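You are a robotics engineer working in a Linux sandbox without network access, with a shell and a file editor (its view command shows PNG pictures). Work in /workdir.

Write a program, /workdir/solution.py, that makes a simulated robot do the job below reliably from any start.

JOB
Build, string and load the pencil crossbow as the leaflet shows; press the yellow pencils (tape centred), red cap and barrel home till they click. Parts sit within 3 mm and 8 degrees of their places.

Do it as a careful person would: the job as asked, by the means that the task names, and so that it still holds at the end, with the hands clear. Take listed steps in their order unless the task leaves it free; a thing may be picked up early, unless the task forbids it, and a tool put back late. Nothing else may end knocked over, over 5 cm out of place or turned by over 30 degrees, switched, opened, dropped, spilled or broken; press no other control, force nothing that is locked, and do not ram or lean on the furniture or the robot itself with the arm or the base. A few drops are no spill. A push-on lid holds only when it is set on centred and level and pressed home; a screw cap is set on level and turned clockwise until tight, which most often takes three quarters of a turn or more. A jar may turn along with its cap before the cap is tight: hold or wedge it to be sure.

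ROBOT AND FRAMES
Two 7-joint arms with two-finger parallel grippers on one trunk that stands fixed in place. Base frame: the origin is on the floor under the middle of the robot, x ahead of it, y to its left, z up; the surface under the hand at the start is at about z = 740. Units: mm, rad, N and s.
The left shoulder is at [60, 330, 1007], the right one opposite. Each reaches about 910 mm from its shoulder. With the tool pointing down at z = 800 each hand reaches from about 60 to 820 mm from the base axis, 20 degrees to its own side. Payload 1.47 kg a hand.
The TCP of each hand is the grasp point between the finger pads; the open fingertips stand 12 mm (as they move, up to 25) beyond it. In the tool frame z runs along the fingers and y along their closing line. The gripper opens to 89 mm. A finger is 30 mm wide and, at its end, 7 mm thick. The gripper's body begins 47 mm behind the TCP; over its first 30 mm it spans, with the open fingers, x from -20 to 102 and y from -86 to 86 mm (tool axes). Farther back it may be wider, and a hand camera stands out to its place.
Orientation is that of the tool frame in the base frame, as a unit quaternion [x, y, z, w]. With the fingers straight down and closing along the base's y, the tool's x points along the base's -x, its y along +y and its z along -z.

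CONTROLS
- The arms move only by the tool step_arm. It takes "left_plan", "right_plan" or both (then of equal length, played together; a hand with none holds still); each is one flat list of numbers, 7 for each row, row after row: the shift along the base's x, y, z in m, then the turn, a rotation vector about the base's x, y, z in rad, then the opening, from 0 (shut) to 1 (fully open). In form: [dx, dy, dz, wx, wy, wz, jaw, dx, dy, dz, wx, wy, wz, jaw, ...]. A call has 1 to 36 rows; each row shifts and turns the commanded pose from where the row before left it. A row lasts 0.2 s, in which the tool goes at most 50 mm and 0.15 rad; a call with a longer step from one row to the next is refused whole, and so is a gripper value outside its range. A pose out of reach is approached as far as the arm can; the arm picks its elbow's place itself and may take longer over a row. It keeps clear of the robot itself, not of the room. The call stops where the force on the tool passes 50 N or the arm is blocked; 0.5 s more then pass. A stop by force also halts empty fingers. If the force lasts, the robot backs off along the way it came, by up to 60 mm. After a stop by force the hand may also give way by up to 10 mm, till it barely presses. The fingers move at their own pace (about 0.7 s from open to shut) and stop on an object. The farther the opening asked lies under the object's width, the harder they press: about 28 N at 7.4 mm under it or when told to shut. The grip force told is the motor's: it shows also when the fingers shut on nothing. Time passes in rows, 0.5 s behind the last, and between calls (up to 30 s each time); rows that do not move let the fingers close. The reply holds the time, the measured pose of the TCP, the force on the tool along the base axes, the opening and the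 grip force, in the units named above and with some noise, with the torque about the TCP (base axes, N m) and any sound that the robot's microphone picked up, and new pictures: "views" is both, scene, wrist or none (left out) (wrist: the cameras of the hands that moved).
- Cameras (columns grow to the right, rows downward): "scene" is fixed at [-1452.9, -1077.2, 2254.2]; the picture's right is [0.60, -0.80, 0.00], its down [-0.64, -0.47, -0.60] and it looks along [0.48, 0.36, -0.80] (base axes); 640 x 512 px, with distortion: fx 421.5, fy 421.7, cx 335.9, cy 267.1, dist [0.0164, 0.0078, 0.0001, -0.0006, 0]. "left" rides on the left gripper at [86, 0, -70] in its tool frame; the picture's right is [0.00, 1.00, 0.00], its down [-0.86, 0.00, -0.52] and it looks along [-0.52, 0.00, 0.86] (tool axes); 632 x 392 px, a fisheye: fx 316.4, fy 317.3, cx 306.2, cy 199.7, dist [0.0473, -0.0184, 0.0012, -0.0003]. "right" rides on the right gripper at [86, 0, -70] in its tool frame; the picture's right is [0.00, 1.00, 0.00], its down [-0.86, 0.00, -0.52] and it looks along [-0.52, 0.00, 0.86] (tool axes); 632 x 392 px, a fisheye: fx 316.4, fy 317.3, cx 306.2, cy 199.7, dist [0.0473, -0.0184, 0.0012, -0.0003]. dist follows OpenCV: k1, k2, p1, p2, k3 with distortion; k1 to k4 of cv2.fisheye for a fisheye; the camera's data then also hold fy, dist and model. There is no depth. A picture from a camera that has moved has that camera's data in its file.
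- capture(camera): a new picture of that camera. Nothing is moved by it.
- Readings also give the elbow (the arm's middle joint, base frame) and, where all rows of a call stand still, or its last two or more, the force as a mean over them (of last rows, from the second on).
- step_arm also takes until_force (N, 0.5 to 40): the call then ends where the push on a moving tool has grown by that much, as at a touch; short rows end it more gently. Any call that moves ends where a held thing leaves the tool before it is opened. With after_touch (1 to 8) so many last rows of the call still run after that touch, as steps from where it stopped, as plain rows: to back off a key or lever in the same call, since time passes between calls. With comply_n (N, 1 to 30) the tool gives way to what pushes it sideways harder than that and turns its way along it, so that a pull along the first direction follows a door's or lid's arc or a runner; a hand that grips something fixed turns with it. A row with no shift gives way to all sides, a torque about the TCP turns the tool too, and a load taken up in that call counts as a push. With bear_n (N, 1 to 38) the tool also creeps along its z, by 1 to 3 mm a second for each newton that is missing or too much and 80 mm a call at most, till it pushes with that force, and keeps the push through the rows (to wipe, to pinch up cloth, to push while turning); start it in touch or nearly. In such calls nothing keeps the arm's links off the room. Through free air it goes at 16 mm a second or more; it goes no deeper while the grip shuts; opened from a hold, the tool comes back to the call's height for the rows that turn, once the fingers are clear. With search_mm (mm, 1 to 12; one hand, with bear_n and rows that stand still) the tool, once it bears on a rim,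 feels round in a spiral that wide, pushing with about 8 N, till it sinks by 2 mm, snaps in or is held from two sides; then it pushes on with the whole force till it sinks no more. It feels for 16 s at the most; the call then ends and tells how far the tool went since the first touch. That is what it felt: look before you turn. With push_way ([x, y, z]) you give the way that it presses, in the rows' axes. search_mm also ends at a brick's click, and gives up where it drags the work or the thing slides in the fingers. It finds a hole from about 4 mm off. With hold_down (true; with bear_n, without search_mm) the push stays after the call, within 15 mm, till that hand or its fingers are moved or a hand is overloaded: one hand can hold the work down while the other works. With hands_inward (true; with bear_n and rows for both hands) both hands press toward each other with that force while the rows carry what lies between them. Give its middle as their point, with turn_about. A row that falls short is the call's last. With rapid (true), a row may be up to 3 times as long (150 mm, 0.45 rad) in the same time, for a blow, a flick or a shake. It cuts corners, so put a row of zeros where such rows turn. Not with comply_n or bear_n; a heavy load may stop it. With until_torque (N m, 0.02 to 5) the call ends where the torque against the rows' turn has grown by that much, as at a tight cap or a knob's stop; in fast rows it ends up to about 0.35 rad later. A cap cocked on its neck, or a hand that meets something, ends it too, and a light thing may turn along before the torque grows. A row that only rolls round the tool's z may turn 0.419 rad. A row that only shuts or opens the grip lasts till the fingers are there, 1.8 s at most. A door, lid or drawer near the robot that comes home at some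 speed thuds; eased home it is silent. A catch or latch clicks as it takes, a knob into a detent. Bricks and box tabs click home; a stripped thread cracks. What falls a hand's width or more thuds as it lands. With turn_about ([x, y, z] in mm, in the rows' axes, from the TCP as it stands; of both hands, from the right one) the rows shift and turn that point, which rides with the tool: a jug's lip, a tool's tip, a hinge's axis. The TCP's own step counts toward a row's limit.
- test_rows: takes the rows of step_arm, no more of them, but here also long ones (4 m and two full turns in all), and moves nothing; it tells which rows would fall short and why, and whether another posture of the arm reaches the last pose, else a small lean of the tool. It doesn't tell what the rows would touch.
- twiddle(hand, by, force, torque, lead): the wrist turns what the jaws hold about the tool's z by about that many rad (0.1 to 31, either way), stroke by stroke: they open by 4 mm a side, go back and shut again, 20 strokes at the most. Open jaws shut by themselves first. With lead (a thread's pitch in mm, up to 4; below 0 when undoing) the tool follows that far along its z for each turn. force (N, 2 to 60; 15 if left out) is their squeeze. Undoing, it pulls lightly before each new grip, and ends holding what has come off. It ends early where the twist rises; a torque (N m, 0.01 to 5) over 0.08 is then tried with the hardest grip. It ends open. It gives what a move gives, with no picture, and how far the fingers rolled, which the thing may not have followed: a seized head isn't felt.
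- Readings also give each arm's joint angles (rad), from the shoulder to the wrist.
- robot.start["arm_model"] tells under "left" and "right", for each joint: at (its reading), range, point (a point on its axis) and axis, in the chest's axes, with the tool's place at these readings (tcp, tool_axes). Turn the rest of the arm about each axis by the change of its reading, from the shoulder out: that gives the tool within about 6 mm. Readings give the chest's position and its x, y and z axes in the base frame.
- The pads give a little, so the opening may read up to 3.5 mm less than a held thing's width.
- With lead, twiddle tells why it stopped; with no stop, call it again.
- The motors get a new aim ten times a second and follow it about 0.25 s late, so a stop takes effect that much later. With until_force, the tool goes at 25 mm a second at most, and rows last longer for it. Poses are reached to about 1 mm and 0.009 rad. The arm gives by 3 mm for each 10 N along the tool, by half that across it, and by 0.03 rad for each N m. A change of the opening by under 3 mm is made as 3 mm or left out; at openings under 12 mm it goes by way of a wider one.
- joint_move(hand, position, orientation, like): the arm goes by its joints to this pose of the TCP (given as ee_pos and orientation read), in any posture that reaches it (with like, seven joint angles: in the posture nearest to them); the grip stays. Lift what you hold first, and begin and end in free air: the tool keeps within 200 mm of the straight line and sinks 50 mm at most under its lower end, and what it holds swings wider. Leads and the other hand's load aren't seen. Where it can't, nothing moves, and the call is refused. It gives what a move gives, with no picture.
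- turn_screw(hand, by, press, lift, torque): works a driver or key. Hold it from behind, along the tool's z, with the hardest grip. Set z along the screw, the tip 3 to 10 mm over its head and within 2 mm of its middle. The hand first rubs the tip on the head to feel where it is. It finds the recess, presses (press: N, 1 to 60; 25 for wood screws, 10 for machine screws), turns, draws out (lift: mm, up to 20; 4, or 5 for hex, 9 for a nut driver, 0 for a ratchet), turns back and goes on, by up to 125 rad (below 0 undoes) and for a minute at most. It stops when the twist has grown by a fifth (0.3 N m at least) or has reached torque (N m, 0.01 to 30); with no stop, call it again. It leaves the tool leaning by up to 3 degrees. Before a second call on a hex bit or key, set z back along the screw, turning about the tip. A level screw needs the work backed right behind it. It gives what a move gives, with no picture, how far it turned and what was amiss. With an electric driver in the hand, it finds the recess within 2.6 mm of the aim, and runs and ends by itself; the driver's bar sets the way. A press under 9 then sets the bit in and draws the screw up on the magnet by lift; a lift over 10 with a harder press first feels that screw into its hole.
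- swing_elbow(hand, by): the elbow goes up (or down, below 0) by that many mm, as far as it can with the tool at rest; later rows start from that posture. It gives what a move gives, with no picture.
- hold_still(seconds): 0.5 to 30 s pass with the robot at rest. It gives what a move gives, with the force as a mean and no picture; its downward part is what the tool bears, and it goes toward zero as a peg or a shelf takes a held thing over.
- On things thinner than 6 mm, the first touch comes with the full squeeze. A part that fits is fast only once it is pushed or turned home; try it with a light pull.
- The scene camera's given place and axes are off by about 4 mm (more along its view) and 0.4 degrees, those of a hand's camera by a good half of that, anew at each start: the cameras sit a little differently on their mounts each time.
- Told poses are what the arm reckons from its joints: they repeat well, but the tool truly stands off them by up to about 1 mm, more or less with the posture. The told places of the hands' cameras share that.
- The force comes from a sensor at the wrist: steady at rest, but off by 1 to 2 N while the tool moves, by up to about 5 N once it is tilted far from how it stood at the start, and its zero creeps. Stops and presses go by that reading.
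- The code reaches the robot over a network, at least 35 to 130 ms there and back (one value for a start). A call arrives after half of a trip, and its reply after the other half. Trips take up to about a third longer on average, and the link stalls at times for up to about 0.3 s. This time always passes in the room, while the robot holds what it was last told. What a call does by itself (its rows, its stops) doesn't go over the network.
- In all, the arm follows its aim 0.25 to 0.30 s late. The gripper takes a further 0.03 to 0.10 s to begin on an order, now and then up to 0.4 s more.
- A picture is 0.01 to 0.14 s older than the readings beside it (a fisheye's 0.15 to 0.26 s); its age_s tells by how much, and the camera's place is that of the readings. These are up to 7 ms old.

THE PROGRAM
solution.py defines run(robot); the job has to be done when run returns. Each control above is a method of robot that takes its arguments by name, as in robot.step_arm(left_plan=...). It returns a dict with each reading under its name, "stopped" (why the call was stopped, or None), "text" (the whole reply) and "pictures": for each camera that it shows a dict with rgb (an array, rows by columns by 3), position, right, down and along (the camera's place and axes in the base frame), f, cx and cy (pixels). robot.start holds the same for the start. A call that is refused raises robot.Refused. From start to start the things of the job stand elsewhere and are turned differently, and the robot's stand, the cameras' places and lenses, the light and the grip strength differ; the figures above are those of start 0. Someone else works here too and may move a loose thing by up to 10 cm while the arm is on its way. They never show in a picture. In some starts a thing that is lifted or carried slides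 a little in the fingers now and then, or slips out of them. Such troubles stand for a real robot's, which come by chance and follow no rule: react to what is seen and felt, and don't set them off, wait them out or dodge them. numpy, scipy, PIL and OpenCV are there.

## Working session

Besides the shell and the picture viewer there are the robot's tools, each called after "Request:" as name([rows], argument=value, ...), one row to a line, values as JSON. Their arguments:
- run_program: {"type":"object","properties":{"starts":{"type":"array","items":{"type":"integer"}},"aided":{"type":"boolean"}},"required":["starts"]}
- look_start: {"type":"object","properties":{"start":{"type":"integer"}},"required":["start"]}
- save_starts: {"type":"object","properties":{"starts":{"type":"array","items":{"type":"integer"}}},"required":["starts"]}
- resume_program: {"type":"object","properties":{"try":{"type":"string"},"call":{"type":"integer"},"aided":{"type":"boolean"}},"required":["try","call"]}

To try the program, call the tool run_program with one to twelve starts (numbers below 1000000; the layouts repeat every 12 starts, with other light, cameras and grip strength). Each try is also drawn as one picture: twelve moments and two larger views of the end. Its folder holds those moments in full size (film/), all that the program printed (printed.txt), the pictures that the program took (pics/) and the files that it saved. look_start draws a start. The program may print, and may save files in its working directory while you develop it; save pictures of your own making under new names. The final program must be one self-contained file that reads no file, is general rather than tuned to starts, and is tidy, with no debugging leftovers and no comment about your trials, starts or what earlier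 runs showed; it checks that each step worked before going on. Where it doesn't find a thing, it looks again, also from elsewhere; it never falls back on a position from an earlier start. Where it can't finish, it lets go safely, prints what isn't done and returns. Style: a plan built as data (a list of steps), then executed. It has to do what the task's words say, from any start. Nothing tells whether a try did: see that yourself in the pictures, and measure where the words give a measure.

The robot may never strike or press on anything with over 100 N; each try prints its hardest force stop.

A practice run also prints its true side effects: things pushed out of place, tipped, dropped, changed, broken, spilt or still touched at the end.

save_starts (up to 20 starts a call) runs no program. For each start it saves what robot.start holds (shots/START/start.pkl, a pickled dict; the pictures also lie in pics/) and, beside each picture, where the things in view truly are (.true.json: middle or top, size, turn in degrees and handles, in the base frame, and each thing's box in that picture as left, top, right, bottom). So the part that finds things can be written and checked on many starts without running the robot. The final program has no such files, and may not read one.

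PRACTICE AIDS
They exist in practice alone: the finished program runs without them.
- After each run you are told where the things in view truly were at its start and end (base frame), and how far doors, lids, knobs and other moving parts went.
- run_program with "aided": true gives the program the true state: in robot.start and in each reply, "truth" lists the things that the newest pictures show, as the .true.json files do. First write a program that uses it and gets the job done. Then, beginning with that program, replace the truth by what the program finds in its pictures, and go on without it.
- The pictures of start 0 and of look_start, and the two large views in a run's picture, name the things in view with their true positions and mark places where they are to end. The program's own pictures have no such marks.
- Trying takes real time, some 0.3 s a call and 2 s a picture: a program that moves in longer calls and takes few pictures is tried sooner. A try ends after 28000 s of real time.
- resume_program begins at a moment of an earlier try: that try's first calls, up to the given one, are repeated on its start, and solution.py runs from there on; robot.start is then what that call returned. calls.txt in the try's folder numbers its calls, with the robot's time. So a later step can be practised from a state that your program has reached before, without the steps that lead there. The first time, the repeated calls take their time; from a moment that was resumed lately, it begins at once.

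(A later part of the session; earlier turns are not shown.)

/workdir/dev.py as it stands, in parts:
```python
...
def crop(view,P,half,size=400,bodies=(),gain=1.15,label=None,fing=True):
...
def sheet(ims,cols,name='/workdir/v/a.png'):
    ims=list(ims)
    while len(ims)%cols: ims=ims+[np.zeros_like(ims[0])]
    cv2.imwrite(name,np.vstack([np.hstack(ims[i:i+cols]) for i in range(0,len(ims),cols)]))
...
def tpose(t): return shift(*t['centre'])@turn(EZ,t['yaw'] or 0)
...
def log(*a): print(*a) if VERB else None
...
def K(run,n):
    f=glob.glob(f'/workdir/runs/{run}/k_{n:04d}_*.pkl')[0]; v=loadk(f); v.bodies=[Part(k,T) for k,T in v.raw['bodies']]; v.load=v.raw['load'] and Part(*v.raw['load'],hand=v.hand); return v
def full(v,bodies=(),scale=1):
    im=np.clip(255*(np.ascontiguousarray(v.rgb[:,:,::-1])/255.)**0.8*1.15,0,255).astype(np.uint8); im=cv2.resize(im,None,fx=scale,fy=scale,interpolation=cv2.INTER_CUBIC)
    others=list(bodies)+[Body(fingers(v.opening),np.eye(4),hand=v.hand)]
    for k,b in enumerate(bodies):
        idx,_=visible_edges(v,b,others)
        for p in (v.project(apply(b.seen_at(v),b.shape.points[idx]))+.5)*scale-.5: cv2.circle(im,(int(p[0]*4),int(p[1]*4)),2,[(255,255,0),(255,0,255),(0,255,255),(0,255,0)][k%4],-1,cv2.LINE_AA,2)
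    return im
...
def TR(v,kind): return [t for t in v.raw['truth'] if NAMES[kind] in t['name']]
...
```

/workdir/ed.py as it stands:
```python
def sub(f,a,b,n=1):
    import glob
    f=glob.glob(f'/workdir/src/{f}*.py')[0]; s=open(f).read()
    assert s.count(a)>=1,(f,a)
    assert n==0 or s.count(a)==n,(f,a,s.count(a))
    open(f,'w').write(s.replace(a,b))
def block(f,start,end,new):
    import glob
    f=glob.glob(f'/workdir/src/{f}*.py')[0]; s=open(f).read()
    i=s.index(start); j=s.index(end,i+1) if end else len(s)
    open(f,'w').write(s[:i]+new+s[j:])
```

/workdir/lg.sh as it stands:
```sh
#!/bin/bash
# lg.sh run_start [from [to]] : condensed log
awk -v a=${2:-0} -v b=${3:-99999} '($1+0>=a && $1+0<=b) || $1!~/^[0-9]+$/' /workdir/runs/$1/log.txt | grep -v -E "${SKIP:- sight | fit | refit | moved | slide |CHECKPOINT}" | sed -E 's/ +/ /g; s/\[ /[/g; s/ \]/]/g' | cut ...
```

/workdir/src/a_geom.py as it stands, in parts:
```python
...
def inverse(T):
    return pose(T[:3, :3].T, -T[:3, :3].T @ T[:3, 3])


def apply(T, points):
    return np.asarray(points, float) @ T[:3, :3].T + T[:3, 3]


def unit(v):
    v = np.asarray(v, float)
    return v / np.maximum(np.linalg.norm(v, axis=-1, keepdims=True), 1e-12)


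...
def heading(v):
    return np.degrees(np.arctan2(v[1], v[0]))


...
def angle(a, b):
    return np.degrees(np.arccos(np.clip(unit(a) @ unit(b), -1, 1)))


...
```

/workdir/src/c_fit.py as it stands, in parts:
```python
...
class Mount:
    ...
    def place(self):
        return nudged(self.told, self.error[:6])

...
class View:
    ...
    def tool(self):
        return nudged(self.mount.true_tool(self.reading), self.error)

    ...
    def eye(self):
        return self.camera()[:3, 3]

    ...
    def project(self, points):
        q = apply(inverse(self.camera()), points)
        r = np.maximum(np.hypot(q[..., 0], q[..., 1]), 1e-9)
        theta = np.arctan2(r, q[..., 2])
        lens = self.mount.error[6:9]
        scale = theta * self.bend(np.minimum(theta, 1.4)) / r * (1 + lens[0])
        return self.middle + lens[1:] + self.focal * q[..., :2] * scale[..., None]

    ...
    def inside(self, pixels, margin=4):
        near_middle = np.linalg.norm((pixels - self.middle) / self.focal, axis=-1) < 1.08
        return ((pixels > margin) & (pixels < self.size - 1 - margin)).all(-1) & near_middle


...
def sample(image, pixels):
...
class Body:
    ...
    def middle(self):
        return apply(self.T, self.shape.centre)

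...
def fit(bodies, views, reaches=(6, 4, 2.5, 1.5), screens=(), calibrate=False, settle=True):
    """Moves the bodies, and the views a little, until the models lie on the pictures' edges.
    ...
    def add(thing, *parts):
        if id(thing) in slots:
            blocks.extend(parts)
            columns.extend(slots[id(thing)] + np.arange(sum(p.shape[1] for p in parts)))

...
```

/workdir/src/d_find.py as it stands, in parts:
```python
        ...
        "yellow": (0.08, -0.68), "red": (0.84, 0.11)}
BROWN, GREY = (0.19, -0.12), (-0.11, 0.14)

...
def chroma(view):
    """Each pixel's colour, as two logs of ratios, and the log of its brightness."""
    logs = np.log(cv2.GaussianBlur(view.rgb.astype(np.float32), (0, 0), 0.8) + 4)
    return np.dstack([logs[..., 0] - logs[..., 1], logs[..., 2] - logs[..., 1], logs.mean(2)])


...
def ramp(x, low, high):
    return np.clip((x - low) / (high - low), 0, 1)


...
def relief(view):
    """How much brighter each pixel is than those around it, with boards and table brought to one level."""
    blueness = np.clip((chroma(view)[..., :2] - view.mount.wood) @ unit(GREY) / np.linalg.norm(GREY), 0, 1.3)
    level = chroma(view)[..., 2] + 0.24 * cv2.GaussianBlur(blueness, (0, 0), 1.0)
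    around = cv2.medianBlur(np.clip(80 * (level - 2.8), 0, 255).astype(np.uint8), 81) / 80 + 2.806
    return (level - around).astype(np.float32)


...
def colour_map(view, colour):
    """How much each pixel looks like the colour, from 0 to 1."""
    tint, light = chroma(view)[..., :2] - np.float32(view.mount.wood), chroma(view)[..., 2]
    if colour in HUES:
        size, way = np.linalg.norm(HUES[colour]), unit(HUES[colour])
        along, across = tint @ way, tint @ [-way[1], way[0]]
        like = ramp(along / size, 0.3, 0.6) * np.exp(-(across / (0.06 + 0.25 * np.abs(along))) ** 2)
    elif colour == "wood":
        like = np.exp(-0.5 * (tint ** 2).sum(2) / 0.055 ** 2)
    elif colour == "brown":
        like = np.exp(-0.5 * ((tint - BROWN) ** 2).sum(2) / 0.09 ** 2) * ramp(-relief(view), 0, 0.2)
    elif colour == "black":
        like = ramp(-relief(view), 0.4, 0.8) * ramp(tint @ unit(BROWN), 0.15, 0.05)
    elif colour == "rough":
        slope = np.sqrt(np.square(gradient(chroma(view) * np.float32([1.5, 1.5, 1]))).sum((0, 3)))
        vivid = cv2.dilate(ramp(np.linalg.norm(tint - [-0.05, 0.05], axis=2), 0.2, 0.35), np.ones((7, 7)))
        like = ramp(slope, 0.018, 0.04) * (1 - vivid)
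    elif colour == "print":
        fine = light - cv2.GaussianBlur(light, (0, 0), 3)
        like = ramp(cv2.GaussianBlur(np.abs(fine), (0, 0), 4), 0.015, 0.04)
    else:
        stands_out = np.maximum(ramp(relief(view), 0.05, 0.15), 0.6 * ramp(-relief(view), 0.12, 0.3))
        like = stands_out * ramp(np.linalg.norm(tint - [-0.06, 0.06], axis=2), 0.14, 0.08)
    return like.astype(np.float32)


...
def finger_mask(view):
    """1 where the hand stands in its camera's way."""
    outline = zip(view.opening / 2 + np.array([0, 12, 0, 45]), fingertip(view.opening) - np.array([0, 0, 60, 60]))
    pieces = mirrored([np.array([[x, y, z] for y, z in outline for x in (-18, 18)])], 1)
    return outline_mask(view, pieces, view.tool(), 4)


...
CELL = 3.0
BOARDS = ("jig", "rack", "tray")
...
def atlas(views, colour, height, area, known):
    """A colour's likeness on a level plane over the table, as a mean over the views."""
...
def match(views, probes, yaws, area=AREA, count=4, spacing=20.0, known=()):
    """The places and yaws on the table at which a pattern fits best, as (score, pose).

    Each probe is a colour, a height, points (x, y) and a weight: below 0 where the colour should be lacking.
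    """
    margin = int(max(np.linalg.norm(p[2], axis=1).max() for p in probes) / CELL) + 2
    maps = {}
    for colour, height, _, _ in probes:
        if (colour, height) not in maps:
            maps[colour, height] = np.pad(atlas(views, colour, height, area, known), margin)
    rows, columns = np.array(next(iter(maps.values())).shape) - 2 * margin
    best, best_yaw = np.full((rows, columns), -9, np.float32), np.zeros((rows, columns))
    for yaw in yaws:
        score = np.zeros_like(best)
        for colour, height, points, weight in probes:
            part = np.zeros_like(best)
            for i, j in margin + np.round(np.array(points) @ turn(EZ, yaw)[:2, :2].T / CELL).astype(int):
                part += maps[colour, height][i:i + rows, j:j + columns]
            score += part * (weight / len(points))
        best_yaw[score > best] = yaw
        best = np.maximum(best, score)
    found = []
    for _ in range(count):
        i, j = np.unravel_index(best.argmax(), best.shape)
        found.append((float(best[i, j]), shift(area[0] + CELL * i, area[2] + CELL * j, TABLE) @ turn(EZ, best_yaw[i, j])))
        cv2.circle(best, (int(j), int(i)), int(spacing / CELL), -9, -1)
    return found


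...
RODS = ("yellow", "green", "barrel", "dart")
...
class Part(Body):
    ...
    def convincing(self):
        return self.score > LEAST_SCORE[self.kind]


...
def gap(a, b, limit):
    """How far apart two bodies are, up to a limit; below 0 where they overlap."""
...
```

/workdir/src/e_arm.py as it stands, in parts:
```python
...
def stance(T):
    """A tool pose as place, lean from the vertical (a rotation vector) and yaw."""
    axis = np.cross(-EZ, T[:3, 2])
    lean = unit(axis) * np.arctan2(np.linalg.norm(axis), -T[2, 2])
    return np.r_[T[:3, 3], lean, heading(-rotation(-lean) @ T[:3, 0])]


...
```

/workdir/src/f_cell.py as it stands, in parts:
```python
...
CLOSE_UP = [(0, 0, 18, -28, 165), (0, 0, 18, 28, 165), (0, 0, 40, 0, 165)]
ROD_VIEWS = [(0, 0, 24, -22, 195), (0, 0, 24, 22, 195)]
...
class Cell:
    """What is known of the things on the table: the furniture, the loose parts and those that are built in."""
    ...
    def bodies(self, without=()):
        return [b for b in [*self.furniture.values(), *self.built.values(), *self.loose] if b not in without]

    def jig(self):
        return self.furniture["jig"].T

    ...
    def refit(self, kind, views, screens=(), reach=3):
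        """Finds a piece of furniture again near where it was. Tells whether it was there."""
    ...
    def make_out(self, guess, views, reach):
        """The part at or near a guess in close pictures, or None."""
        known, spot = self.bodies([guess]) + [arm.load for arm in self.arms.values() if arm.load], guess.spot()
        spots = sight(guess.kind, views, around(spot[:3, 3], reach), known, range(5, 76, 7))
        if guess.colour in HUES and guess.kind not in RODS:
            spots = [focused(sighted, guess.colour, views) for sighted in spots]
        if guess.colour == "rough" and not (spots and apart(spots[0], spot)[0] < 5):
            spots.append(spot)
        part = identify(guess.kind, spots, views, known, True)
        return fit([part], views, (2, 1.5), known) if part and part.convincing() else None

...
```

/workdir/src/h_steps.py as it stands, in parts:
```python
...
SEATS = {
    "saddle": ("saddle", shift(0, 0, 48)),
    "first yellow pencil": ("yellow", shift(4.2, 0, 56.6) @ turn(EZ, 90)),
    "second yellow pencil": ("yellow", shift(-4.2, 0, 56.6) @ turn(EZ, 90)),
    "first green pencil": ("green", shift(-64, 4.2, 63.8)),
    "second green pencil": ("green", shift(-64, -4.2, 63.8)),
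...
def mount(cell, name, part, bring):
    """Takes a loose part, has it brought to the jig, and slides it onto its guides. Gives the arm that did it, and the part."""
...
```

```bash
cd /workdir && python - <<'E'
from ed import *
sub('d','''            maps[colour, height] = np.pad(atlas(views, colour, height, area, known), margin)
''','''            maps[colour, height] = atlas(views, colour, height, np.add(area, CELL * margin * np.array([-1, 1, -1, 1])), known)
''')
sub('f',"        return fit([part], views, (2, 1.5), known) if part and part.convincing() else None","        return part if part and part.convincing() else None")
E
cat > rg.py <<'E'
"""offline regression helpers: groups of saved views with truth"""
from dev import *
import re,types
RUNS=sorted(os.path.basename(d) for d in glob.glob('/workdir/runs/0[2-9][4-9]_start*')+glob.glob('/workdir/runs/0[3-9][0-3]_start*'))
def groups(run,tag):
    """lists of picture numbers that were judged together"""
    ns=[int(f.split('/k_')[1][:4]) for f in sorted(glob.glob(f'/workdir/runs/{run}/k_*_{tag}.pkl'))]
    ends={int(l.split()[0]) for l in open(f'/workdir/runs/{run}/log.txt') if re.match(r'\s*\d+\s+(refit|sight|fit|studied|verify|last look|in hand|FAILURE)',l)}
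    out,cur=[],[]
    for n in ns:
        if cur and n-cur[-1]>14: cur=[]
        cur.append(n)
        if n in ends: out.append(cur); cur=[]
    return out
def views(run,ns):
    vs=[K(run,n) for n in ns]
    for v in vs: v.mount=vs[0].mount
    return vs
def fake(vs):
    c=Cell.__new__(Cell); bs=vs[0].bodies
    c.furniture={b.kind:b for b in bs if b.kind in BOARDS+('leaflet',)}; c.built={}; c.loose=[]
    for b in bs:
        if b.kind in c.furniture: continue
        name=[n for n,(k,S) in SEATS.items() if k==b.kind and n not in c.built and np.linalg.norm((c.jig()@S-b.T)[:3,3])<2.3 and abs((c.jig()@S-b.T)[2,3])<1e-6]
        if name: c.built[name[0]]=b
        else: c.loose.append(b)
    c.arms={}; c.decoys=[]; c.spoilt=[]; c.misses=0; c.surveys=1; c.kinds=[k for k,_ in SEATS.values()]
    return c
def aimed(vs,parts):
    def off(b):
        w=(ROD_VIEWS if b.kind in RODS else CLOSE_UP); out=0
        for v in vs:
            d=apply(inverse(v.tool()),b.middle())-v.mount.place()[:3,3]
            out+=min(angle(d,[-np.sin(np.radians(p)),np.tan(np.radians(s)),np.cos(np.radians(p))]) for _,_,p,s,_ in w)
        return out
    return min(parts,key=off)
def err(part,v):
    ts=TR(v,part.kind)
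    if not ts: return None
    t=min(ts,key=lambda t:np.linalg.norm(np.array(t['centre'])-part.middle()))
    return part.middle()-t['centre'],t
E
cat > r1.py <<'E'
from rg import *
kinds=sys.argv[1].split(','); runs=[r for r in RUNS if len(sys.argv)<3 or any(a in r for a in sys.argv[2:])]
for run in runs:
    for ns in groups(run,'study'):
        vs=views(run,ns); c=fake(vs)
        g=aimed(vs,c.loose+list(c.built.values()))
        if g.kind not in kinds: continue
        for k,b in list(c.built.items()):
            if b is g: c.loose.append(c.built.pop(k))
        t0=time.time()
        for kind in BOARDS:
            if gap(g,c.furniture[kind],40)<40: c.refit(kind,vs)
        p=c.make_out(g,vs,18); wide=p is None
        p=p or c.make_out(g,vs,140)
        near=min([np.linalg.norm(np.array(t['centre'])-g.middle()) for t in TR(vs[-1],g.kind)]+[999])
        e=p and err(p,vs[-1])
        bad=(p is None and near<100) or (p is not None and (e is None or np.linalg.norm(e[0])>1.6))
        print(run[-3:],ns[-1],g.kind,f'guess {near:.0f} off','WIDE'*wide,'None' if p is None else f'score {p.score:.2f} merit {p.merit:.2f} yaw {heading(p.T[:3,0]):.1f} slope {np.degrees(np.arcsin(p.T[2,0])):.1f} '+('no truth' if e is None else f"err {e[0]} tyaw {e[1]['yaw']} ttilt {e[1]['tilt']}"),f'{time.time()-t0:.1f}s','<<<<' if bad else '',flush=True)
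E
export OMP_NUM_THREADS=1; (python r1.py yellow,green > v/o1.txt 2>&1 &) ; python r1.py barrel,dart > v/o2.txt 2>&1; sleep 20; cat v/o1.txt v/o2.txt
```

```text
108 134 yellow guess 7 off  score 0.69 merit 1.29 yaw 1.8 slope 0.2 err [-0.62 -0.12 -0.81] tyaw -88.0 ttilt 0 0.9s 
108 190 yellow guess 9 off  score 0.66 merit 1.28 yaw 1.7 slope 0.0 err [-0.83 -0.08 -0.83] tyaw -88.0 ttilt 0 0.9s 
108 247 green guess 4 off  score 0.85 merit 1.61 yaw 1.8 slope 0.0 err [ 0.32 -0.38 -0.8 ] tyaw 2.0 ttilt 0 0.9s 
108 285 green guess 6 off  score 0.83 merit 1.59 yaw 1.8 slope 0.0 err [-0.46 -0.53 -1.05] tyaw 2.0 ttilt 0 0.9s 
109 133 yellow guess 6 off  score 0.73 merit 1.30 yaw 15.6 slope -0.0 err [-1.53 -0.28 -0.51] tyaw -74.0 ttilt 0 0.9s <<<<
109 170 yellow guess 1 off  score 0.71 merit 1.30 yaw 178.9 slope 0.1 err [-0.67  0.06 -0.15] tyaw -91.0 ttilt 0 0.9s 
109 216 yellow guess 8 off  score 0.72 merit 1.31 yaw 15.6 slope -0.0 err [ 1.01 -0.01 -0.61] tyaw -74.0 ttilt 0 0.9s 
109 253 yellow guess 0 off  score 0.67 merit 1.14 yaw -1.0 slope -0.6 err [ 5.97 -2.05  4.58] tyaw -91.0 ttilt 0 0.9s <<<<
109 281 yellow guess 9 off  score 0.62 merit 1.09 yaw 178.7 slope -0.3 err [-0.22  0.51 -0.53] tyaw -91.0 ttilt 0 0.9s 
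109 322 yellow guess 12 off  score 0.62 merit 1.11 yaw 178.7 slope -0.2 err [-0.33  0.42 -0.45] tyaw -91.0 ttilt 0 0.9s 
110 136 yellow guess 3 off  score 0.72 merit 1.32 yaw 7.6 slope 0.1 err [-0.35  0.38 -0.71] tyaw -83.0 ttilt 0 0.8s 
110 193 yellow guess 4 off  score 0.73 merit 1.33 yaw 7.6 slope 0.2 err [-0.52  0.13 -0.67] tyaw -83.0 ttilt 0 0.9s 
110 250 green guess 2 off  score 0.82 merit 1.55 yaw 7.5 slope 0.1 err [ 0.26 -0.03 -0.73] tyaw 7.0 ttilt 0 0.8s 
110 288 green guess 3 off  score 0.84 merit 1.57 yaw 7.5 slope 0.1 err [-0.11  0.69 -0.8 ] tyaw 7.0 ttilt 0 0.8s 
111 135 yellow guess 4 off  score 0.70 merit 1.31 yaw 1.9 slope -0.0 err [ 0.12 -0.63 -0.94] tyaw -88.0 ttilt 0 0.9s 
111 193 yellow guess 5 off  score 0.69 merit 1.28 yaw 2.0 slope -0.1 err [-0.95  0.08 -0.55] tyaw -88.0 ttilt 0 0.9s 
111 244 green guess 3 off  score 0.87 merit 1.63 yaw 1.9 slope -0.0 err [-0.35 -0.22 -0.85] tyaw 2.0 ttilt 0 0.8s 
111 282 green guess 3 off  score 0.85 merit 1.59 yaw 1.9 slope -0.0 err [-0.79 -0.21 -0.9 ] tyaw 2.0 ttilt 0 0.8s 
112 136 yellow guess 6 off  score 0.71 merit 1.32 yaw 2.6 slope -0.0 err [-0.24 -0.33 -0.85] tyaw -87.0 ttilt 0 0.8s 
112 193 yellow guess 7 off  score 0.70 merit 1.29 yaw 2.6 slope -0.1 err [-0.74 -0.24 -0.55] tyaw -87.0 ttilt 0 0.9s 
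112 247 green guess 5 off  score 0.90 merit 1.68 yaw 2.6 slope -0.1 err [ 0.3  -0.54 -0.83] tyaw 3.0 ttilt 0 0.8s 
112 283 green guess 6 off  score 0.89 merit 1.64 yaw 2.6 slope -0.0 err [-0.28 -0.36 -1.06] tyaw 3.0 ttilt 0 0.8s 
113 135 yellow guess 4 off  score 0.75 merit 1.36 yaw 10.4 slope 0.1 err [-1.43  0.33 -0.8 ] tyaw -80.0 ttilt 0 0.8s <<<<
113 192 yellow guess 4 off  score 0.72 merit 1.34 yaw 10.4 slope 0.1 err [-0.64  0.45 -0.76] tyaw -80.0 ttilt 0 0.9s 
113 249 green guess 3 off  score 0.86 merit 1.64 yaw 10.3 slope 0.1 err [-0.76  0.43 -0.88] tyaw 10.0 ttilt 0 0.8s 
113 287 green guess 3 off  score 0.86 merit 1.62 yaw 10.3 slope 0.1 err [-0.89  0.73 -0.84] tyaw 10.0 ttilt 0 0.8s 
113 298 green guess 5 off  score 0.85 merit 1.60 yaw 10.3 slope 0.1 err [-1.16  0.45 -1.02] tyaw 10.0 ttilt 0 0.9s <<<<
115 135 yellow guess 5 off  score 0.69 merit 1.32 yaw 173.4 slope -0.0 err [-0.13 -0.35 -0.87] tyaw -96.0 ttilt 0 0.9s 
115 192 yellow guess 3 off  score 0.68 merit 1.27 yaw 173.4 slope 0.0 err [-0.74  0.55 -0.76] tyaw -96.0 ttilt 0 0.9s 
115 249 green guess 3 off  score 0.81 merit 1.57 yaw 173.4 slope -0.0 err [-0.68 -0.24 -1.04] tyaw -6.0 ttilt 0 0.9s 
115 285 green guess 2 off  score 0.78 merit 1.51 yaw 173.4 slope 0.0 err [ 0.27 -0.27 -1.15] tyaw -6.0 ttilt 0 0.9s 
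116 136 yellow guess 5 off  score 0.72 merit 1.32 yaw 4.7 slope 0.1 err [ 1.15 -0.45 -0.79] tyaw -85.0 ttilt 0 0.9s 
116 194 yellow guess 5 off  score 0.70 merit 1.30 yaw 4.7 slope 0.1 err [-0.16  0.49 -0.73] tyaw -85.0 ttilt 0 0.9s 
116 251 green guess 3 off  score 0.83 merit 1.58 yaw 4.7 slope 0.0 err [ 0.5  -0.44 -0.84] tyaw 5.0 ttilt 0 0.8s 
116 289 green guess 4 off  score 0.86 merit 1.61 yaw 4.7 slope 0.1 err [-0.47 -0.47 -0.96] tyaw 5.0 ttilt 0 0.9s 
117 205 yellow guess 9 off  score 0.70 merit 1.29 yaw 8.1 slope 0.0 err [ 0.47 -0.11 -0.86] tyaw -82.0 ttilt 0 0.9s 
117 242 yellow guess 1 off  score 0.71 merit 1.29 yaw 7.4 slope -0.1 err [-0.67 -0.18 -0.19] tyaw -83.0 ttilt 0 0.9s 
117 287 yellow guess 8 off  score 0.66 merit 1.23 yaw 8.0 slope -0.2 err [-0.41 -0.37 -0.59] tyaw -82.0 ttilt 0 0.9s 
117 344 green guess 4 off  score 0.88 merit 1.61 yaw 8.1 slope -0.0 err [ 0.37 -0.54 -0.95] tyaw 8.0 ttilt 0 0.8s 
117 382 green guess 4 off  score 0.87 merit 1.58 yaw 8.1 slope 0.1 err [ 0.52 -0.75 -1.09] tyaw 8.0 ttilt 0 0.8s 
118 133 yellow guess 8 off  score 0.69 merit 1.28 yaw 12.3 slope 0.2 err [-0.16 -0.69 -0.82] tyaw -78.0 ttilt 0 0.8s 
118 191 yellow guess 9 off  score 0.66 merit 1.23 yaw 12.2 slope 0.1 err [-0.65 -0.95 -0.69] tyaw -78.0 ttilt 0 0.8s 
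118 248 green guess 5 off  score 0.86 merit 1.58 yaw 12.3 slope 0.0 err [-0.42  0.13 -0.87] tyaw 12.0 ttilt 0 0.8s 
118 259 green guess 11 off  score 0.86 merit 1.62 yaw 12.2 slope -0.1 err [ 0.55  0.02 -0.83] tyaw 12.0 ttilt 0 0.8s 
118 293 green guess 6 off  score 0.84 merit 1.55 yaw 12.2 slope -0.1 err [-0.19  0.43 -0.83] tyaw 12.0 ttilt 0 0.8s 
118 304 green guess 14 off  score 0.87 merit 1.60 yaw 12.2 slope -0.1 err [-0.17  0.65 -0.88] tyaw 12.0 ttilt 0 0.8s 
118 315 green guess 28 off  score 0.88 merit 1.61 yaw 12.2 slope -0.1 err [-0.32  0.21 -1.03] tyaw 12.0 ttilt 0 0.8s 
118 380 green guess 1 off  score 0.71 merit 1.42 yaw 92.1 slope 0.4 err [-0.82 -0.69 -0.49] tyaw -88.0 ttilt 0 0.7s 
110 786 barrel guess 3 off  score 0.90 merit 1.34 yaw 7.5 slope 0.3 err [0.1  0.09 0.21] tyaw 7.0 ttilt 14 0.8s 
110 827 barrel guess 45 off WIDE None 1.3s <<<<
110 866 barrel guess 100 off  score 0.93 merit 1.30 yaw 86.0 slope 0.2 err [-81.23  53.4  -33.64] tyaw 86.0 ttilt 67 0.8s <<<<
110 872 barrel guess 100 off  score 0.96 merit 1.36 yaw 85.8 slope -0.3 err [-81.71  44.82 -33.78] tyaw 86.0 ttilt 67 0.8s <<<<
110 878 barrel guess 25 off  score 0.72 merit 1.03 yaw 47.9 slope -0.2 err [ 22.47  11.66 -31.28] tyaw 86.0 ttilt 67 0.8s <<<<
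110 919 barrel guess 100 off WIDE score 0.85 merit 1.23 yaw 88.8 slope 0.8 err [-204.96  -55.67  -25.69] tyaw 86.0 ttilt 67 1.3s <<<<
110 925 barrel guess 209 off WIDE score 0.89 merit 1.26 yaw 85.9 slope 0.3 err [-82.87  45.68 -31.38] tyaw 86.0 ttilt 67 1.3s <<<<
110 933 barrel guess 99 off WIDE score 0.83 merit 1.21 yaw 85.7 slope 3.4 err [-192.26  -46.47  -13.57] tyaw 86.0 ttilt 67 1.2s <<<<
110 977 barrel guess 219 off WIDE None 1.1s 
110 1018 barrel guess 123 off WIDE None 1.3s 
110 1056 barrel guess 429 off WIDE None 1.1s 
111 720 barrel guess 4 off  score 0.85 merit 1.29 yaw 1.8 slope 0.1 err [ 0.68 -0.35 -0.11] tyaw 2.0 ttilt 14 0.8s 
111 757 barrel guess 1 off WIDE score 0.85 merit 1.27 yaw 105.2 slope 14.6 err [ 60.19 128.87 -26.85] tyaw -77.0 ttilt 18 1.1s <<<<
111 797 barrel guess 120 off WIDE None 1.1s 
111 838 barrel guess 206 off WIDE None 1.2s 
111 967 barrel guess 275 off  score 0.60 merit 0.88 yaw 86.7 slope 10.4 err [-255.44   83.38  -64.16] tyaw -77.0 ttilt 18 0.6s <<<<
112 756 barrel guess 4 off  score 0.87 merit 1.31 yaw 2.6 slope 0.2 err [-0.21 -0.65  0.01] tyaw 3.0 ttilt 14 0.8s 
112 793 barrel guess 1 off  score 0.67 merit 1.07 yaw 84.7 slope 2.3 err [-0.28  0.29  1.67] tyaw -96.0 ttilt 10 0.8s <<<<
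112 830 barrel guess 570 off WIDE None 0.9s 
112 873 barrel guess 109 off WIDE None 1.3s 
112 999 barrel guess 516 off WIDE None 1.1s 
112 1041 barrel guess 6 off  score 0.77 merit 1.19 yaw 84.2 slope 0.4 err [-0.12 -0.65  0.7 ] tyaw -96.0 ttilt 10 0.8s 
112 1078 barrel guess 595 off WIDE None 1.0s 
112 1084 barrel guess 706 off WIDE None 1.1s 
112 1127 barrel guess 112 off  score 0.83 merit 1.28 yaw 82.0 slope -4.6 err [-80.78  26.44 -73.54] tyaw -96.0 ttilt 10 0.8s <<<<
113 759 barrel guess 4 off  score 0.72 merit 1.11 yaw 13.5 slope -3.6 err [ 0.63  2.18 -2.07] tyaw 11.0 ttilt 18 0.8s <<<<
113 796 barrel guess 1 off  score 0.70 merit 1.11 yaw 92.4 slope 3.2 err [-1.2   1.78 -2.02] tyaw -89.0 ttilt 19 0.8s <<<<
113 1075 dart guess 4 off  score 0.85 merit 1.22 yaw -169.0 slope -0.3 err [-0.77  0.35 -0.13] tyaw -169.0 ttilt 8 1.0s 
115 1377 barrel guess 3 off  score 0.86 merit 1.31 yaw 173.6 slope 0.0 err [ 0.31 -0.42 -0.14] tyaw -6.0 ttilt 14 0.8s 
116 772 barrel guess 3 off  score 0.89 merit 1.34 yaw 4.6 slope 0.3 err [ 0.35 -0.39  0.2 ] tyaw 5.0 ttilt 14 0.8s 
116 1060 dart guess 5 off  score 0.83 merit 1.19 yaw -174.8 slope -0.3 err [ 0.78 -0.17  0.13] tyaw -175.0 ttilt 8 1.0s 
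116 1137 dart guess 36 off WIDE score 0.81 merit 1.17 yaw -95.9 slope -1.9 err [-1.61 -0.29 -0.35] tyaw -98.0 ttilt 17 1.9s <<<<
116 1143 dart guess 2 off  score 0.84 merit 1.22 yaw -97.6 slope -4.3 err [-0.23 -0.19  1.26] tyaw -98.0 ttilt 17 1.0s 
116 1167 dart guess 27 off  score 0.82 merit 1.17 yaw -96.5 slope -2.5 err [-0.36 -0.73  0.23] tyaw -97.0 ttilt 17 1.0s 
118 857 barrel guess 5 off  score 0.82 merit 1.25 yaw 12.3 slope 0.2 err [-0.3  -0.02  0.2 ] tyaw 12.0 ttilt 14 0.8s 
118 879 barrel guess 37 off WIDE score 0.94 merit 1.40 yaw 3.0 slope 0.3 err [-0.89  0.91  0.28] tyaw 3.0 ttilt 90 1.4s 
118 920 barrel guess 4 off  score 0.68 merit 1.09 yaw 1.3 slope -6.1 err [-0.88 -1.39 -3.75] tyaw 3.0 ttilt 90 0.8s <<<<
118 926 barrel guess 1 off  score 0.66 merit 1.08 yaw 3.0 slope -0.6 err [-0.69 -0.12 -0.31] tyaw 3.0 ttilt 90 0.8s 
118 967 barrel guess 5 off  score 0.80 merit 1.23 yaw 3.1 slope -0.8 err [-2.2  -0.01 -2.87] tyaw 3.0 ttilt 90 0.8s <<<<
```

```bash
cd /workdir && export OMP_NUM_THREADS=1; python - <<'E'
from rg import *
ims=[]
for run,n in (('113',759),('110',827),('111',757),('112',793),('113',796),('118',920)):
    run='024_start'+run
    ns=[g for g in groups(run,'study') if g[-1]==n][0]
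    for v in views(run,ns)[:2]:
        t=TR(v,'barrel')[0]; print(run,n,t['centre'],t['yaw'],t['tilt'], apply(inverse(v.bodies[0].T),t['centre']), heading(v.bodies[0].T[:3,0]))
        ims.append(crop(v,t['centre'],60,330,label=f'{run[-3:]} {n}'))
sheet(ims,4)
E
```

```text
024_start113 759 [707.0, 293.0, 765.0] 11.0 18 [-270.15   90.84   24.98] -88.66166394546615
024_start113 759 [707.0, 293.0, 765.0] 11.0 18 [-270.15   90.84   24.98] -88.66166394546615
024_start110 827 [461.0, -81.0, 778.0] 86.0 67 [73.48  1.39 38.02] -94.09057264948041
024_start110 827 [461.0, -81.0, 778.0] 86.0 67 [73.48  1.39 38.02] -94.09057264948041
024_start111 757 [554.0, 37.0, 815.0] -77.0 18 [50.95 -0.77 75.02] -75.52495534710148
024_start111 757 [554.0, 37.0, 815.0] -77.0 18 [50.95 -0.77 75.02] -75.52495534710148
024_start112 793 [434.0, 35.0, 815.0] -96.0 10 [52.58  1.1  75.02] -96.04563155581104
024_start112 793 [434.0, 35.0, 815.0] -96.0 10 [52.58  1.1  75.02] -96.04563155581104
024_start113 796 [624.0, -29.0, 816.0] -89.0 19 [49.96 -1.03 76.02] -88.79839571604238
024_start113 796 [624.0, -29.0, 816.0] -89.0 19 [49.96 -1.03 76.02] -88.79839571604238
024_start118 920 [528.0, 273.0, 744.0] 3.0 90 [-181.96   57.21    3.99] -87.96846170422401
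024_start118 920 [528.0, 273.0, 744.0] 3.0 90 [-181.96   57.21    3.99] -87.96846170422401
```

View /workdir/v/a.png

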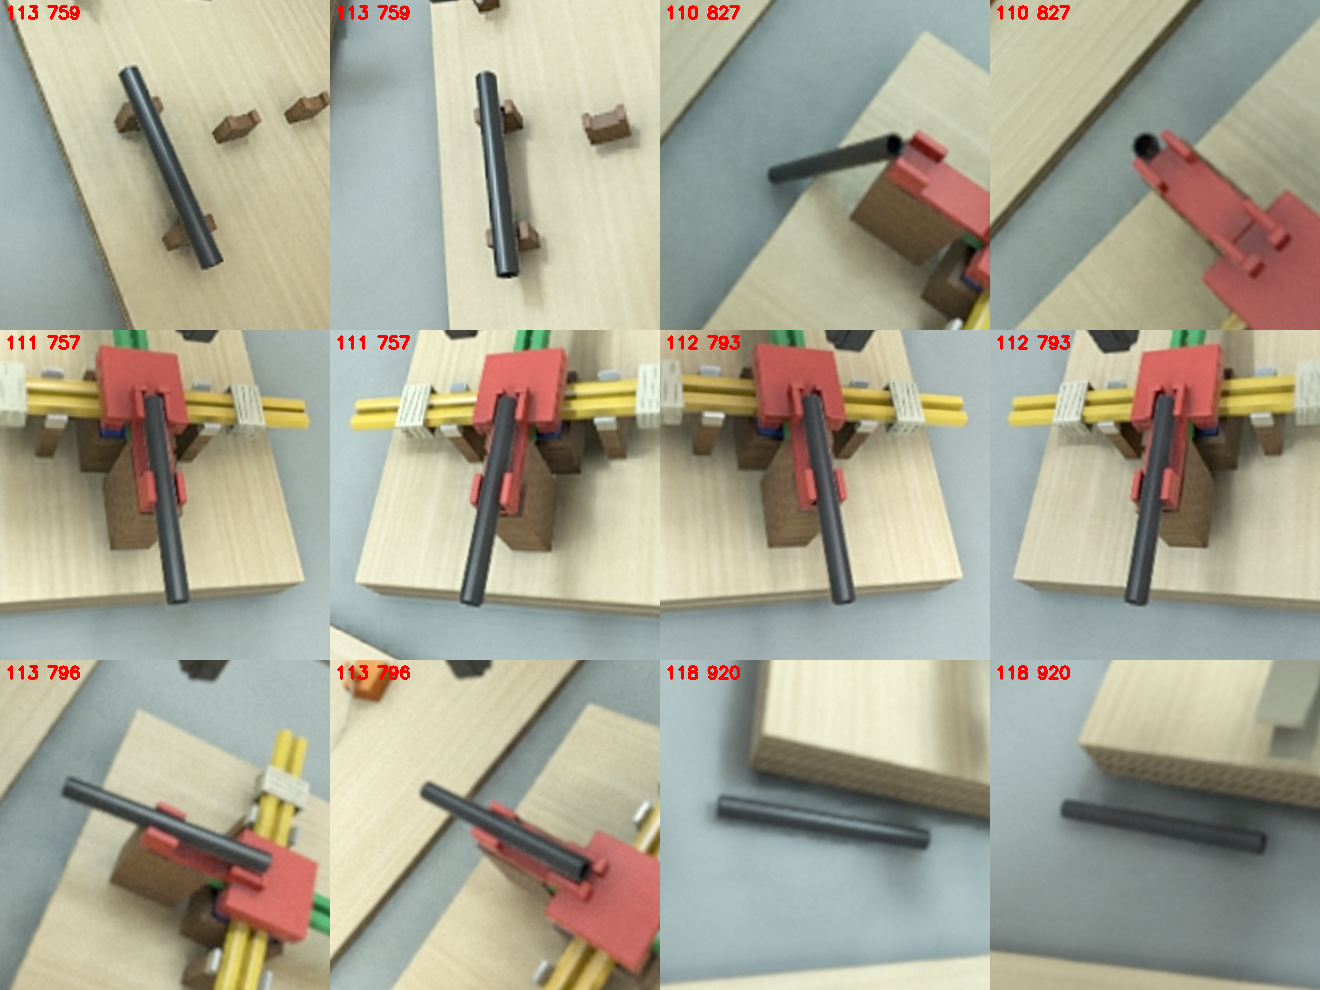

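```bash
cd /workdir && export OMP_NUM_THREADS=1; python - <<'E'
from rg import *
for run,n in (('110',786),('111',720),('112',756),('113',759),('115',1377),('116',772),('118',857),('111',757),('112',793),('113',796),('118',879),('118',920)):
    run='024_start'+run
    ns=[g for g in groups(run,'study') if g[-1]==n][0]
    for v in views(run,ns)[:2]:
        t=TR(v,'barrel')[0]; T=tpose(t)
        pts=apply(T,[[x,y,0] for x in np.linspace(-30,30,30) for y in np.linspace(-2.3,2.3,7)])
        px=v.project(pts); c=sample(chroma(v),px); r=sample(relief(v),px)
        tint=c[:,:2]-v.mount.wood
        J=v.bodies[0].T
        side=np.vstack([apply(J,[[x,s*87.5,z] for x in np.linspace(-160,70,40) for z in (6,13,20)]) for s in (1,-1) if s*apply(inverse(J),v.eye())[1]>110]+[np.zeros((0,3))])
        side=v.project(side); side=side[v.inside(side)]
        s=''
        if len(side)>10:
            side=side[sample(finger_mask(v),side)==0]
            s=f"| side tint {np.median(sample(chroma(v),side)[:,:2]-v.mount.wood,0)} rel {np.median(sample(relief(v),side)):.2f}" if len(side) else ''
        wl=np.percentile(chroma(v)[...,2],90)
        print(run[-3:],n,'tint',np.median(tint,0),'brown',np.percentile(tint@unit(BROWN),[10,50,90]),'relief',np.percentile(r,[10,50,90]),'abs',np.percentile(c[:,2]-wl,[10,50,90]),s)
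E
```

```text
110 786 tint [-0.12  0.18] brown [-0.25 -0.19 -0.1 ] relief [-1.11 -0.62 -0.3 ] abs [-1.52 -1.17 -0.8 ] | side tint [ 0.03 -0.07] rel -0.77
110 786 tint [-0.15  0.21] brown [-0.26 -0.24 -0.15] relief [-1.16 -0.51 -0.07] abs [-1.4  -0.85 -0.41] | side tint [ 0.04 -0.09] rel -0.89
111 720 tint [-0.14  0.2 ] brown [-0.25 -0.22 -0.17] relief [-1.03 -0.59 -0.22] abs [-1.51 -1.23 -0.74] | side tint [ 0.03 -0.07] rel -0.72
111 720 tint [-0.13  0.2 ] brown [-0.24 -0.22 -0.11] relief [-1.3  -0.92 -0.08] abs [-1.48 -1.25 -0.42] | side tint [ 0.05 -0.1 ] rel -0.88
112 756 tint [-0.13  0.2 ] brown [-0.24 -0.22 -0.12] relief [-1.16 -0.64 -0.26] abs [-1.57 -1.17 -0.78] | side tint [ 0.02 -0.03] rel -0.65
112 756 tint [-0.11  0.19] brown [-0.24 -0.2  -0.06] relief [-1.27 -1.04 -0.13] abs [-1.49 -1.34 -0.48] 
113 759 tint [-0.12  0.18] brown [-0.25 -0.19 -0.08] relief [-1.15 -0.79 -0.17] abs [-1.59 -1.31 -0.68] | side tint [ 0.05 -0.1 ] rel -0.78
113 759 tint [-0.15  0.21] brown [-0.26 -0.24 -0.18] relief [-1.14 -0.57 -0.09] abs [-1.43 -0.87 -0.42] | side tint [ 0.04 -0.1 ] rel -0.76
115 1377 tint [-0.09  0.18] brown [-0.22 -0.16 -0.12] relief [-1.26 -0.98 -0.23] abs [-1.5  -1.31 -0.59] 
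115 1377 tint [-0.08  0.17] brown [-0.17 -0.15 -0.13] relief [-0.86 -0.75 -0.64] abs [-1.45 -1.37 -1.27] 
116 772 tint [-0.13  0.2 ] brown [-0.25 -0.21 -0.16] relief [-1.04 -0.58 -0.24] abs [-1.57 -1.13 -0.85] 
116 772 tint [-0.14  0.2 ] brown [-0.25 -0.23 -0.11] relief [-1.23 -0.89 -0.09] abs [-1.42 -1.21 -0.43] | side tint [ 0.02 -0.04] rel -0.71
118 857 tint [-0.13  0.21] brown [-0.25 -0.22 -0.12] relief [-1.01 -0.59 -0.15] abs [-1.47 -1.15 -0.65] | side tint [ 0.04 -0.07] rel -0.84
118 857 tint [-0.14  0.21] brown [-0.25 -0.23 -0.14] relief [-1.16 -0.54 -0.16] abs [-1.4  -0.87 -0.49] | side tint [ 0.03 -0.05] rel -0.90
111 757 tint [-0.09  0.19] brown [-0.22 -0.17 -0.14] relief [-0.54 -0.18  0.05] abs [-1.53 -1.31 -0.94] 
111 757 tint [-0.07  0.18] brown [-0.18 -0.15  0.07] relief [-0.97 -0.43  0.05] abs [-1.56 -1.39 -0.99] 
112 793 tint [-0.08  0.2 ] brown [-0.22 -0.18 -0.11] relief [-0.72 -0.25  0.13] abs [-1.42 -1.13 -0.75] 
112 793 tint [-0.08  0.21] brown [-0.2  -0.18 -0.03] relief [-0.84 -0.33  0.08] abs [-1.43 -1.22 -0.94] 
113 796 tint [-0.09  0.17] brown [-0.22 -0.17  0.05] relief [-0.86 -0.45 -0.01] abs [-1.37 -1.01 -0.51] 
113 796 tint [-0.12  0.19] brown [-0.23 -0.21 -0.11] relief [-0.88 -0.55 -0.22] abs [-1.4  -1.13 -0.93] 
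118 879 tint [ 0.02 -0.01] brown [-0.11  0.02  0.06] relief [-0.57 -0.18  0.  ] abs [-0.95 -0.42 -0.22] 
118 879 tint [-0.16  0.22] brown [-0.26 -0.25 -0.24] relief [-0.84 -0.55 -0.17] abs [-1.28 -1.03 -0.66] | side tint [ 0.04 -0.08] rel -0.80
118 920 tint [-0.14  0.22] brown [-0.25 -0.23 -0.22] relief [-0.87 -0.49  0.23] abs [-1.55 -1.26 -0.68] | side tint [-0.01  0.03] rel -0.65
118 920 tint [-0.08  0.19] brown [-0.19 -0.17 -0.16] relief [-0.83 -0.48 -0.31] abs [-1.59 -1.49 -1.41] 
```

```bash
cd /workdir && export OMP_NUM_THREADS=1; python - <<'E'
from ed import *
sub('d','''        like = ramp(-relief(view), 0.4, 0.8) * ramp(tint @ unit(BROWN), 0.15, 0.05)
''','''        dark = ramp(np.percentile(light, 90) - light, 0.7, 1.15) * ramp(np.linalg.norm(tint - BLACK, axis=2), 0.21, 0.12)
        like = cv2.morphologyEx(np.float32(dark), cv2.MORPH_CLOSE, cv2.getStructuringElement(cv2.MORPH_ELLIPSE, (7, 7)))
''')
sub('d','BROWN, GREY = (0.19, -0.12), (-0.11, 0.14)','BROWN, GREY, BLACK = (0.19, -0.12), (-0.11, 0.14), (-0.115, 0.195)')
E
python - <<'E'
from rg import *
ims=[]
for run,n in (('113',759),('111',757),('118',920),('110',866)):
    run='024_start'+run
    ns=[g for g in groups(run,'study') if g[-1]==n][0]
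    v=views(run,ns)[0]
    ims+=[full(v),cv2.cvtColor((255*colour_map(v,'black')).astype(np.uint8),cv2.COLOR_GRAY2BGR)]
sheet([cv2.resize(i,None,fx=.75,fy=.75,interpolation=cv2.INTER_AREA) for i in ims],2)
E
```

```text
(no output)
```

View /workdir/v/a.png

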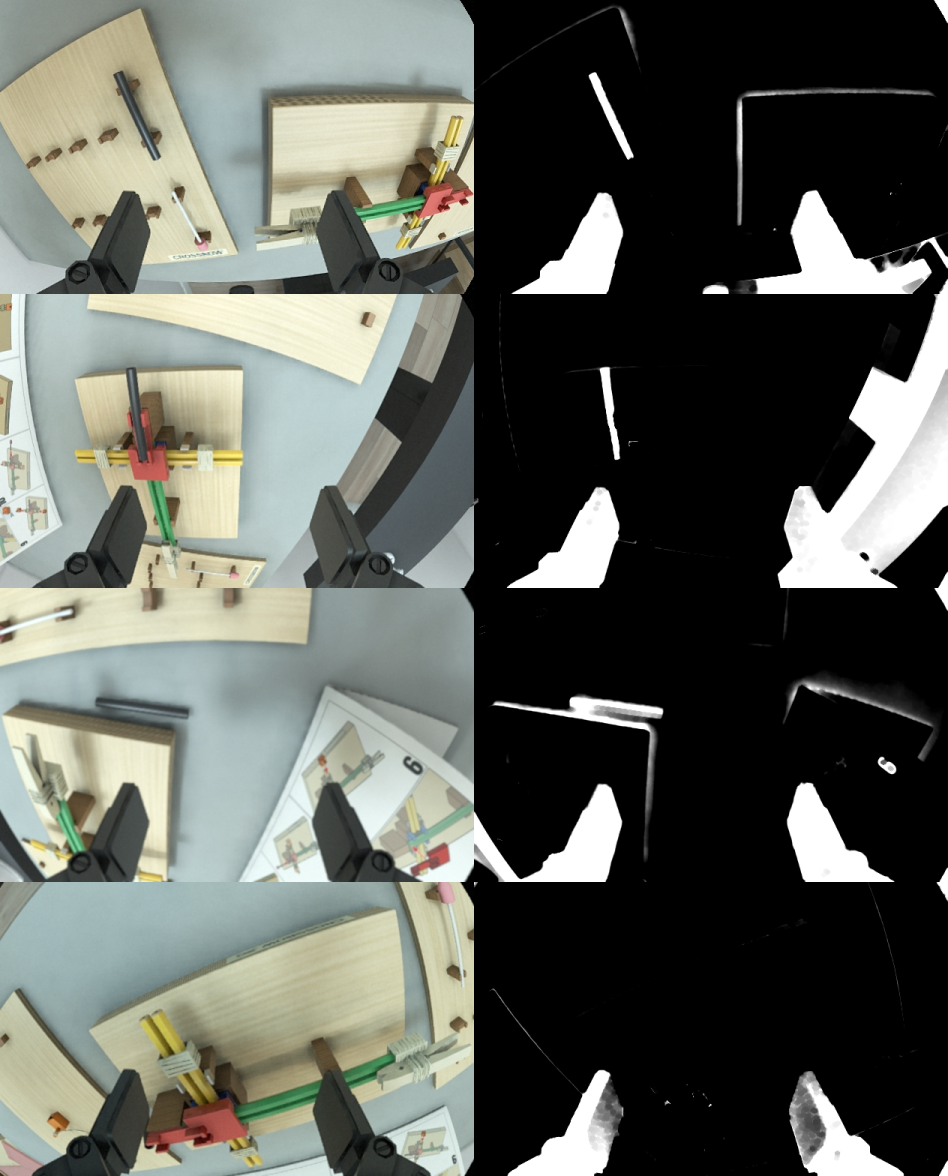

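```bash
cd /workdir && SKIP='XXX' ./lg.sh 024_start109 126 290 | cut -c1-170 | head -120
```

```text
 133 refit rack 0.7 1068
 133 moved rack [-0.16 0.63 0. -0. -0. 0.03]
 133 sight yellow 0.91 [501.86 407.29 759.]
 133 sight yellow 0.47 [528.86 395.29 801.]
 133 fit yellow [506.42 408.27 764.48] tilt 0 [0.73 0.59 1.31]
 133 studied yellow [507.27 408.17 766.21] tilt 0.1 yaw 15.6 0.73 ERR [1.27 0.17 1.21] true yaw -74.0 tilt 0
 133 choose yellow 2688 1496 2 1 left cost 0.16 w 8 open 19 drop 0.0 tip [72. 0. -5.] lean 0>0 yaw -164>179 seatcost 0.0
 137 last look [0.14 0.42 0. -0.01 0. 0.03] 0.6 0.73
 144 picked [0.11 0.63 0.48 0.01 -0. -0.16] opening 7.9 width 8 force [0.2 -0.1 -0.2]
 149 refit jig 0.59 465
 149 moved jig [0.09 -0.82 0. -0. 0. -0.21]
 149 in hand [-0.19 0.01 0.01 -0. -0.02 0.03] 0.4 slid [1.95 0.1 -12.52 -0. -4.45 0.] 0.4 ERR [0.84 0.24 1.77] true yaw -91.0 tilt 0
 155 lowered [0.34 0.75 1.21 0.11 0.1 0.04] touch
 164 refit jig 0.82 1626
 164 moved jig [-0.27 0.73 0. 0. 0. 0.19]
 164 verify first yellow pencil [-2.34 0.32 0.26 0. 0.09 -0.05] [0.71, 0.72] ERR [-0.43 0.26 -0.14] true yaw -91.0 tilt 0
 164 FAILURE the first yellow pencil is not in its place lay>verify
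 164 STEP lay first yellow pencil 1 199.9
 170 refit jig 0.8 1627
 170 moved jig [0.23 -0.06 0. 0. 0. 0.01]
 170 sight yellow 0.9 [508.57 36.26 794.]
 170 sight yellow 0.31 [481.57 57.26 745.]
 170 fit yellow [510.35 35.06 796.83] tilt 0 [0.71 0.59 1.3]
 170 studied yellow [510.34 35.07 797.91] tilt 0.1 yaw -1.1 0.7 ERR [-0.66 0.07 0.91] true yaw -91.0 tilt 0
 180 shoved [0.22 -0.26 -0.51 -0. 0.11 0.08] None [0.1 -0.2 -0.1]
 189 refit jig 0.82 1625
 189 moved jig [-0.12 0.06 0. 0. 0. 0.02]
 189 verify first yellow pencil [-1.13 0.36 0.26 0. 0.15 0.01] [0.7, 0.7] ERR [-1.22 0.17 -0.14] true yaw -91.0 tilt 0
 189 CHECKPOINT 2 cpu 35 rss 261 18:32
 189 STEP press first yellow pencil 0 226.9
 200 pressed 12 [-0.18 -0.95 0.09 -0.08 -0.24 -0.24] [-0.2 0. 0.9] 0
 201 # 246.5 {'heard': 'snap'}
 201 pressed 19 [0.22 -0.75 0.09 -0.08 0.25 0.17] [-1.5 0.3 2.4] 1
 209 refit jig 0.79 1716
 209 moved jig [-0.02 0.33 0. -0. 0. -0.02]
 209 verify first yellow pencil [-0.07 0.23 0.15 0. 0.01 0.03] [0.77, 0.77] ERR [-0.84 0.02 -0.25] true yaw -91.0 tilt 0
 209 CHECKPOINT 3 cpu 35 rss 261 18:32
 209 STEP lay second yellow pencil 0 252.9
 216 refit rack 0.68 1200
 216 moved rack [0.04 0.34 0. -0. -0. 0.]
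 216 sight yellow 0.89 [496.26 447.27 759.]
 216 fit yellow [496. 446.99 764.39] tilt 0 [0.72 0.59 1.31]
 216 studied yellow [496.62 446.87 766.07] tilt 0.1 yaw 15.6 0.72 ERR [1.62 -0.13 1.07] true yaw -74.0 tilt 0
 216 choose yellow 2688 1442 331 135 left cost 2.42 w 8 open 19 drop 8.0 tip [72. 0. -3.] lean 0>0 yaw -164>179 seatcost 0.0
 220 last look [-0.52 0.15 -0. -0.01 -0.02 0.01] 0.6 0.72
 227 picked [-0.24 0.28 0.1 0.05 -0.19 -0.28] opening 7.9 width 8 force [0.1 -0.1 -0.2]
 232 refit jig 0.57 526
 232 moved jig [0.17 -0.92 0. -0. 0. -0.13]
 232 in hand [-0.33 -0.02 0.01 -0. -0.03 0.04] 0.46 slid [7.92 0.04 -10.23 -0. 0.54 0.02] 0.47 ERR [0.85 0.07 1.6] true yaw -91.0 tilt 1
 238 lowered [-0.21 0.25 -0.81 -0.12 -0.03 -0.37] touch
 247 refit jig 0.81 1452
 247 moved jig [0.01 0.78 0. 0. 0. 0.16]
 247 verify second yellow pencil [-2.36 0.2 0.17 0. 0.05 -0.21] [0.66, 0.67] ERR [-0.13 0.25 -0.23] true yaw -91.0 tilt 0
 247 FAILURE the second yellow pencil is not in its place lay>verify
 247 STEP lay second yellow pencil 1 298.1
 253 refit jig 0.79 1432
 253 moved jig [-0.12 -0.07 0. 0. 0. -0.02]
 253 sight yellow 0.61 [511.87 44.25 794.]
 253 sight yellow 0.35 [490.87 65.25 752.]
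 253 fit yellow [520.92 36.75 801.04] tilt 4 [0.52 0.46 0.98]
 253 studied yellow [521.76 36.71 802.04] tilt 3.8 yaw 177.1 0.53 ERR [7.76 1.71 5.04] true yaw -91.0 tilt 0
 253 choose yellow 2688 2814 820 91 right cost 2.27 w 8 open 19 drop 8.0 tip [-72. 0. -3.] lean 4>0 yaw -3>-1 seatcost 0.0
 261 last look [0.27 -1.33 0.02 0. 0.01 0.05] 0.27 0.53
 268 picked [0.53 -0.41 -0.44 0.14 0.01 0.07] opening 0.0 width 8 force [-0.5 0.1 0.]
 270 FAILURE the fingers did not get hold of the yellow lay>fetch>pick
 270 STEP lay second yellow pencil 2 330.1
 281 refit jig 0.74 1619
 281 moved jig [-0.06 0.21 0. 0. 0. -0.01]
 281 sight yellow 0.81 [507.76 46.71 794.]
 281 sight yellow 0.31 [480.76 70.71 759.]
 281 fit yellow [510.82 43.42 796.62] tilt 0 [0.61 0.47 1.08]
 281 studied yellow [510.97 43.28 797.44] tilt 0.2 yaw 178.8 0.61 ERR [-0.03 0.28 0.44] true yaw -91.0 tilt 0
 281 FAILURE no hand can get there lay>shove>upright_hand
 281 STEP lay second yellow pencil 3 341.9
```

```bash
cd /workdir && export OMP_NUM_THREADS=1; python - <<'E'
from rg import *
import dev
ims=[]
for run,n in (('109',149),('110',209)):
    v=K('024_start'+run,n); c=fake([v]); dev.VERB=1
    c.refit('jig',[v],[v.load]); print(v.error, stance(v.tool()))
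    ims.append(full(v,[c.furniture['jig'],v.load],2))
sheet(ims,1)
E
```

```text
      refit jig 0.59 465
      moved jig [ 0.09 -0.82  0.   -0.    0.   -0.21]
[-0.    0.   -0.07 -0.   -0.    0.  ] [585.13  32.75 834.25  -0.    -0.     0.   178.76]
      refit jig 0.77 528
      moved jig [-0.62 -0.12 -0.    0.    0.    0.06]
[ 0.    0.    0.23 -0.    0.    0.  ] [397.82   2.3  839.16  -0.    -0.     0.   177.96]
```

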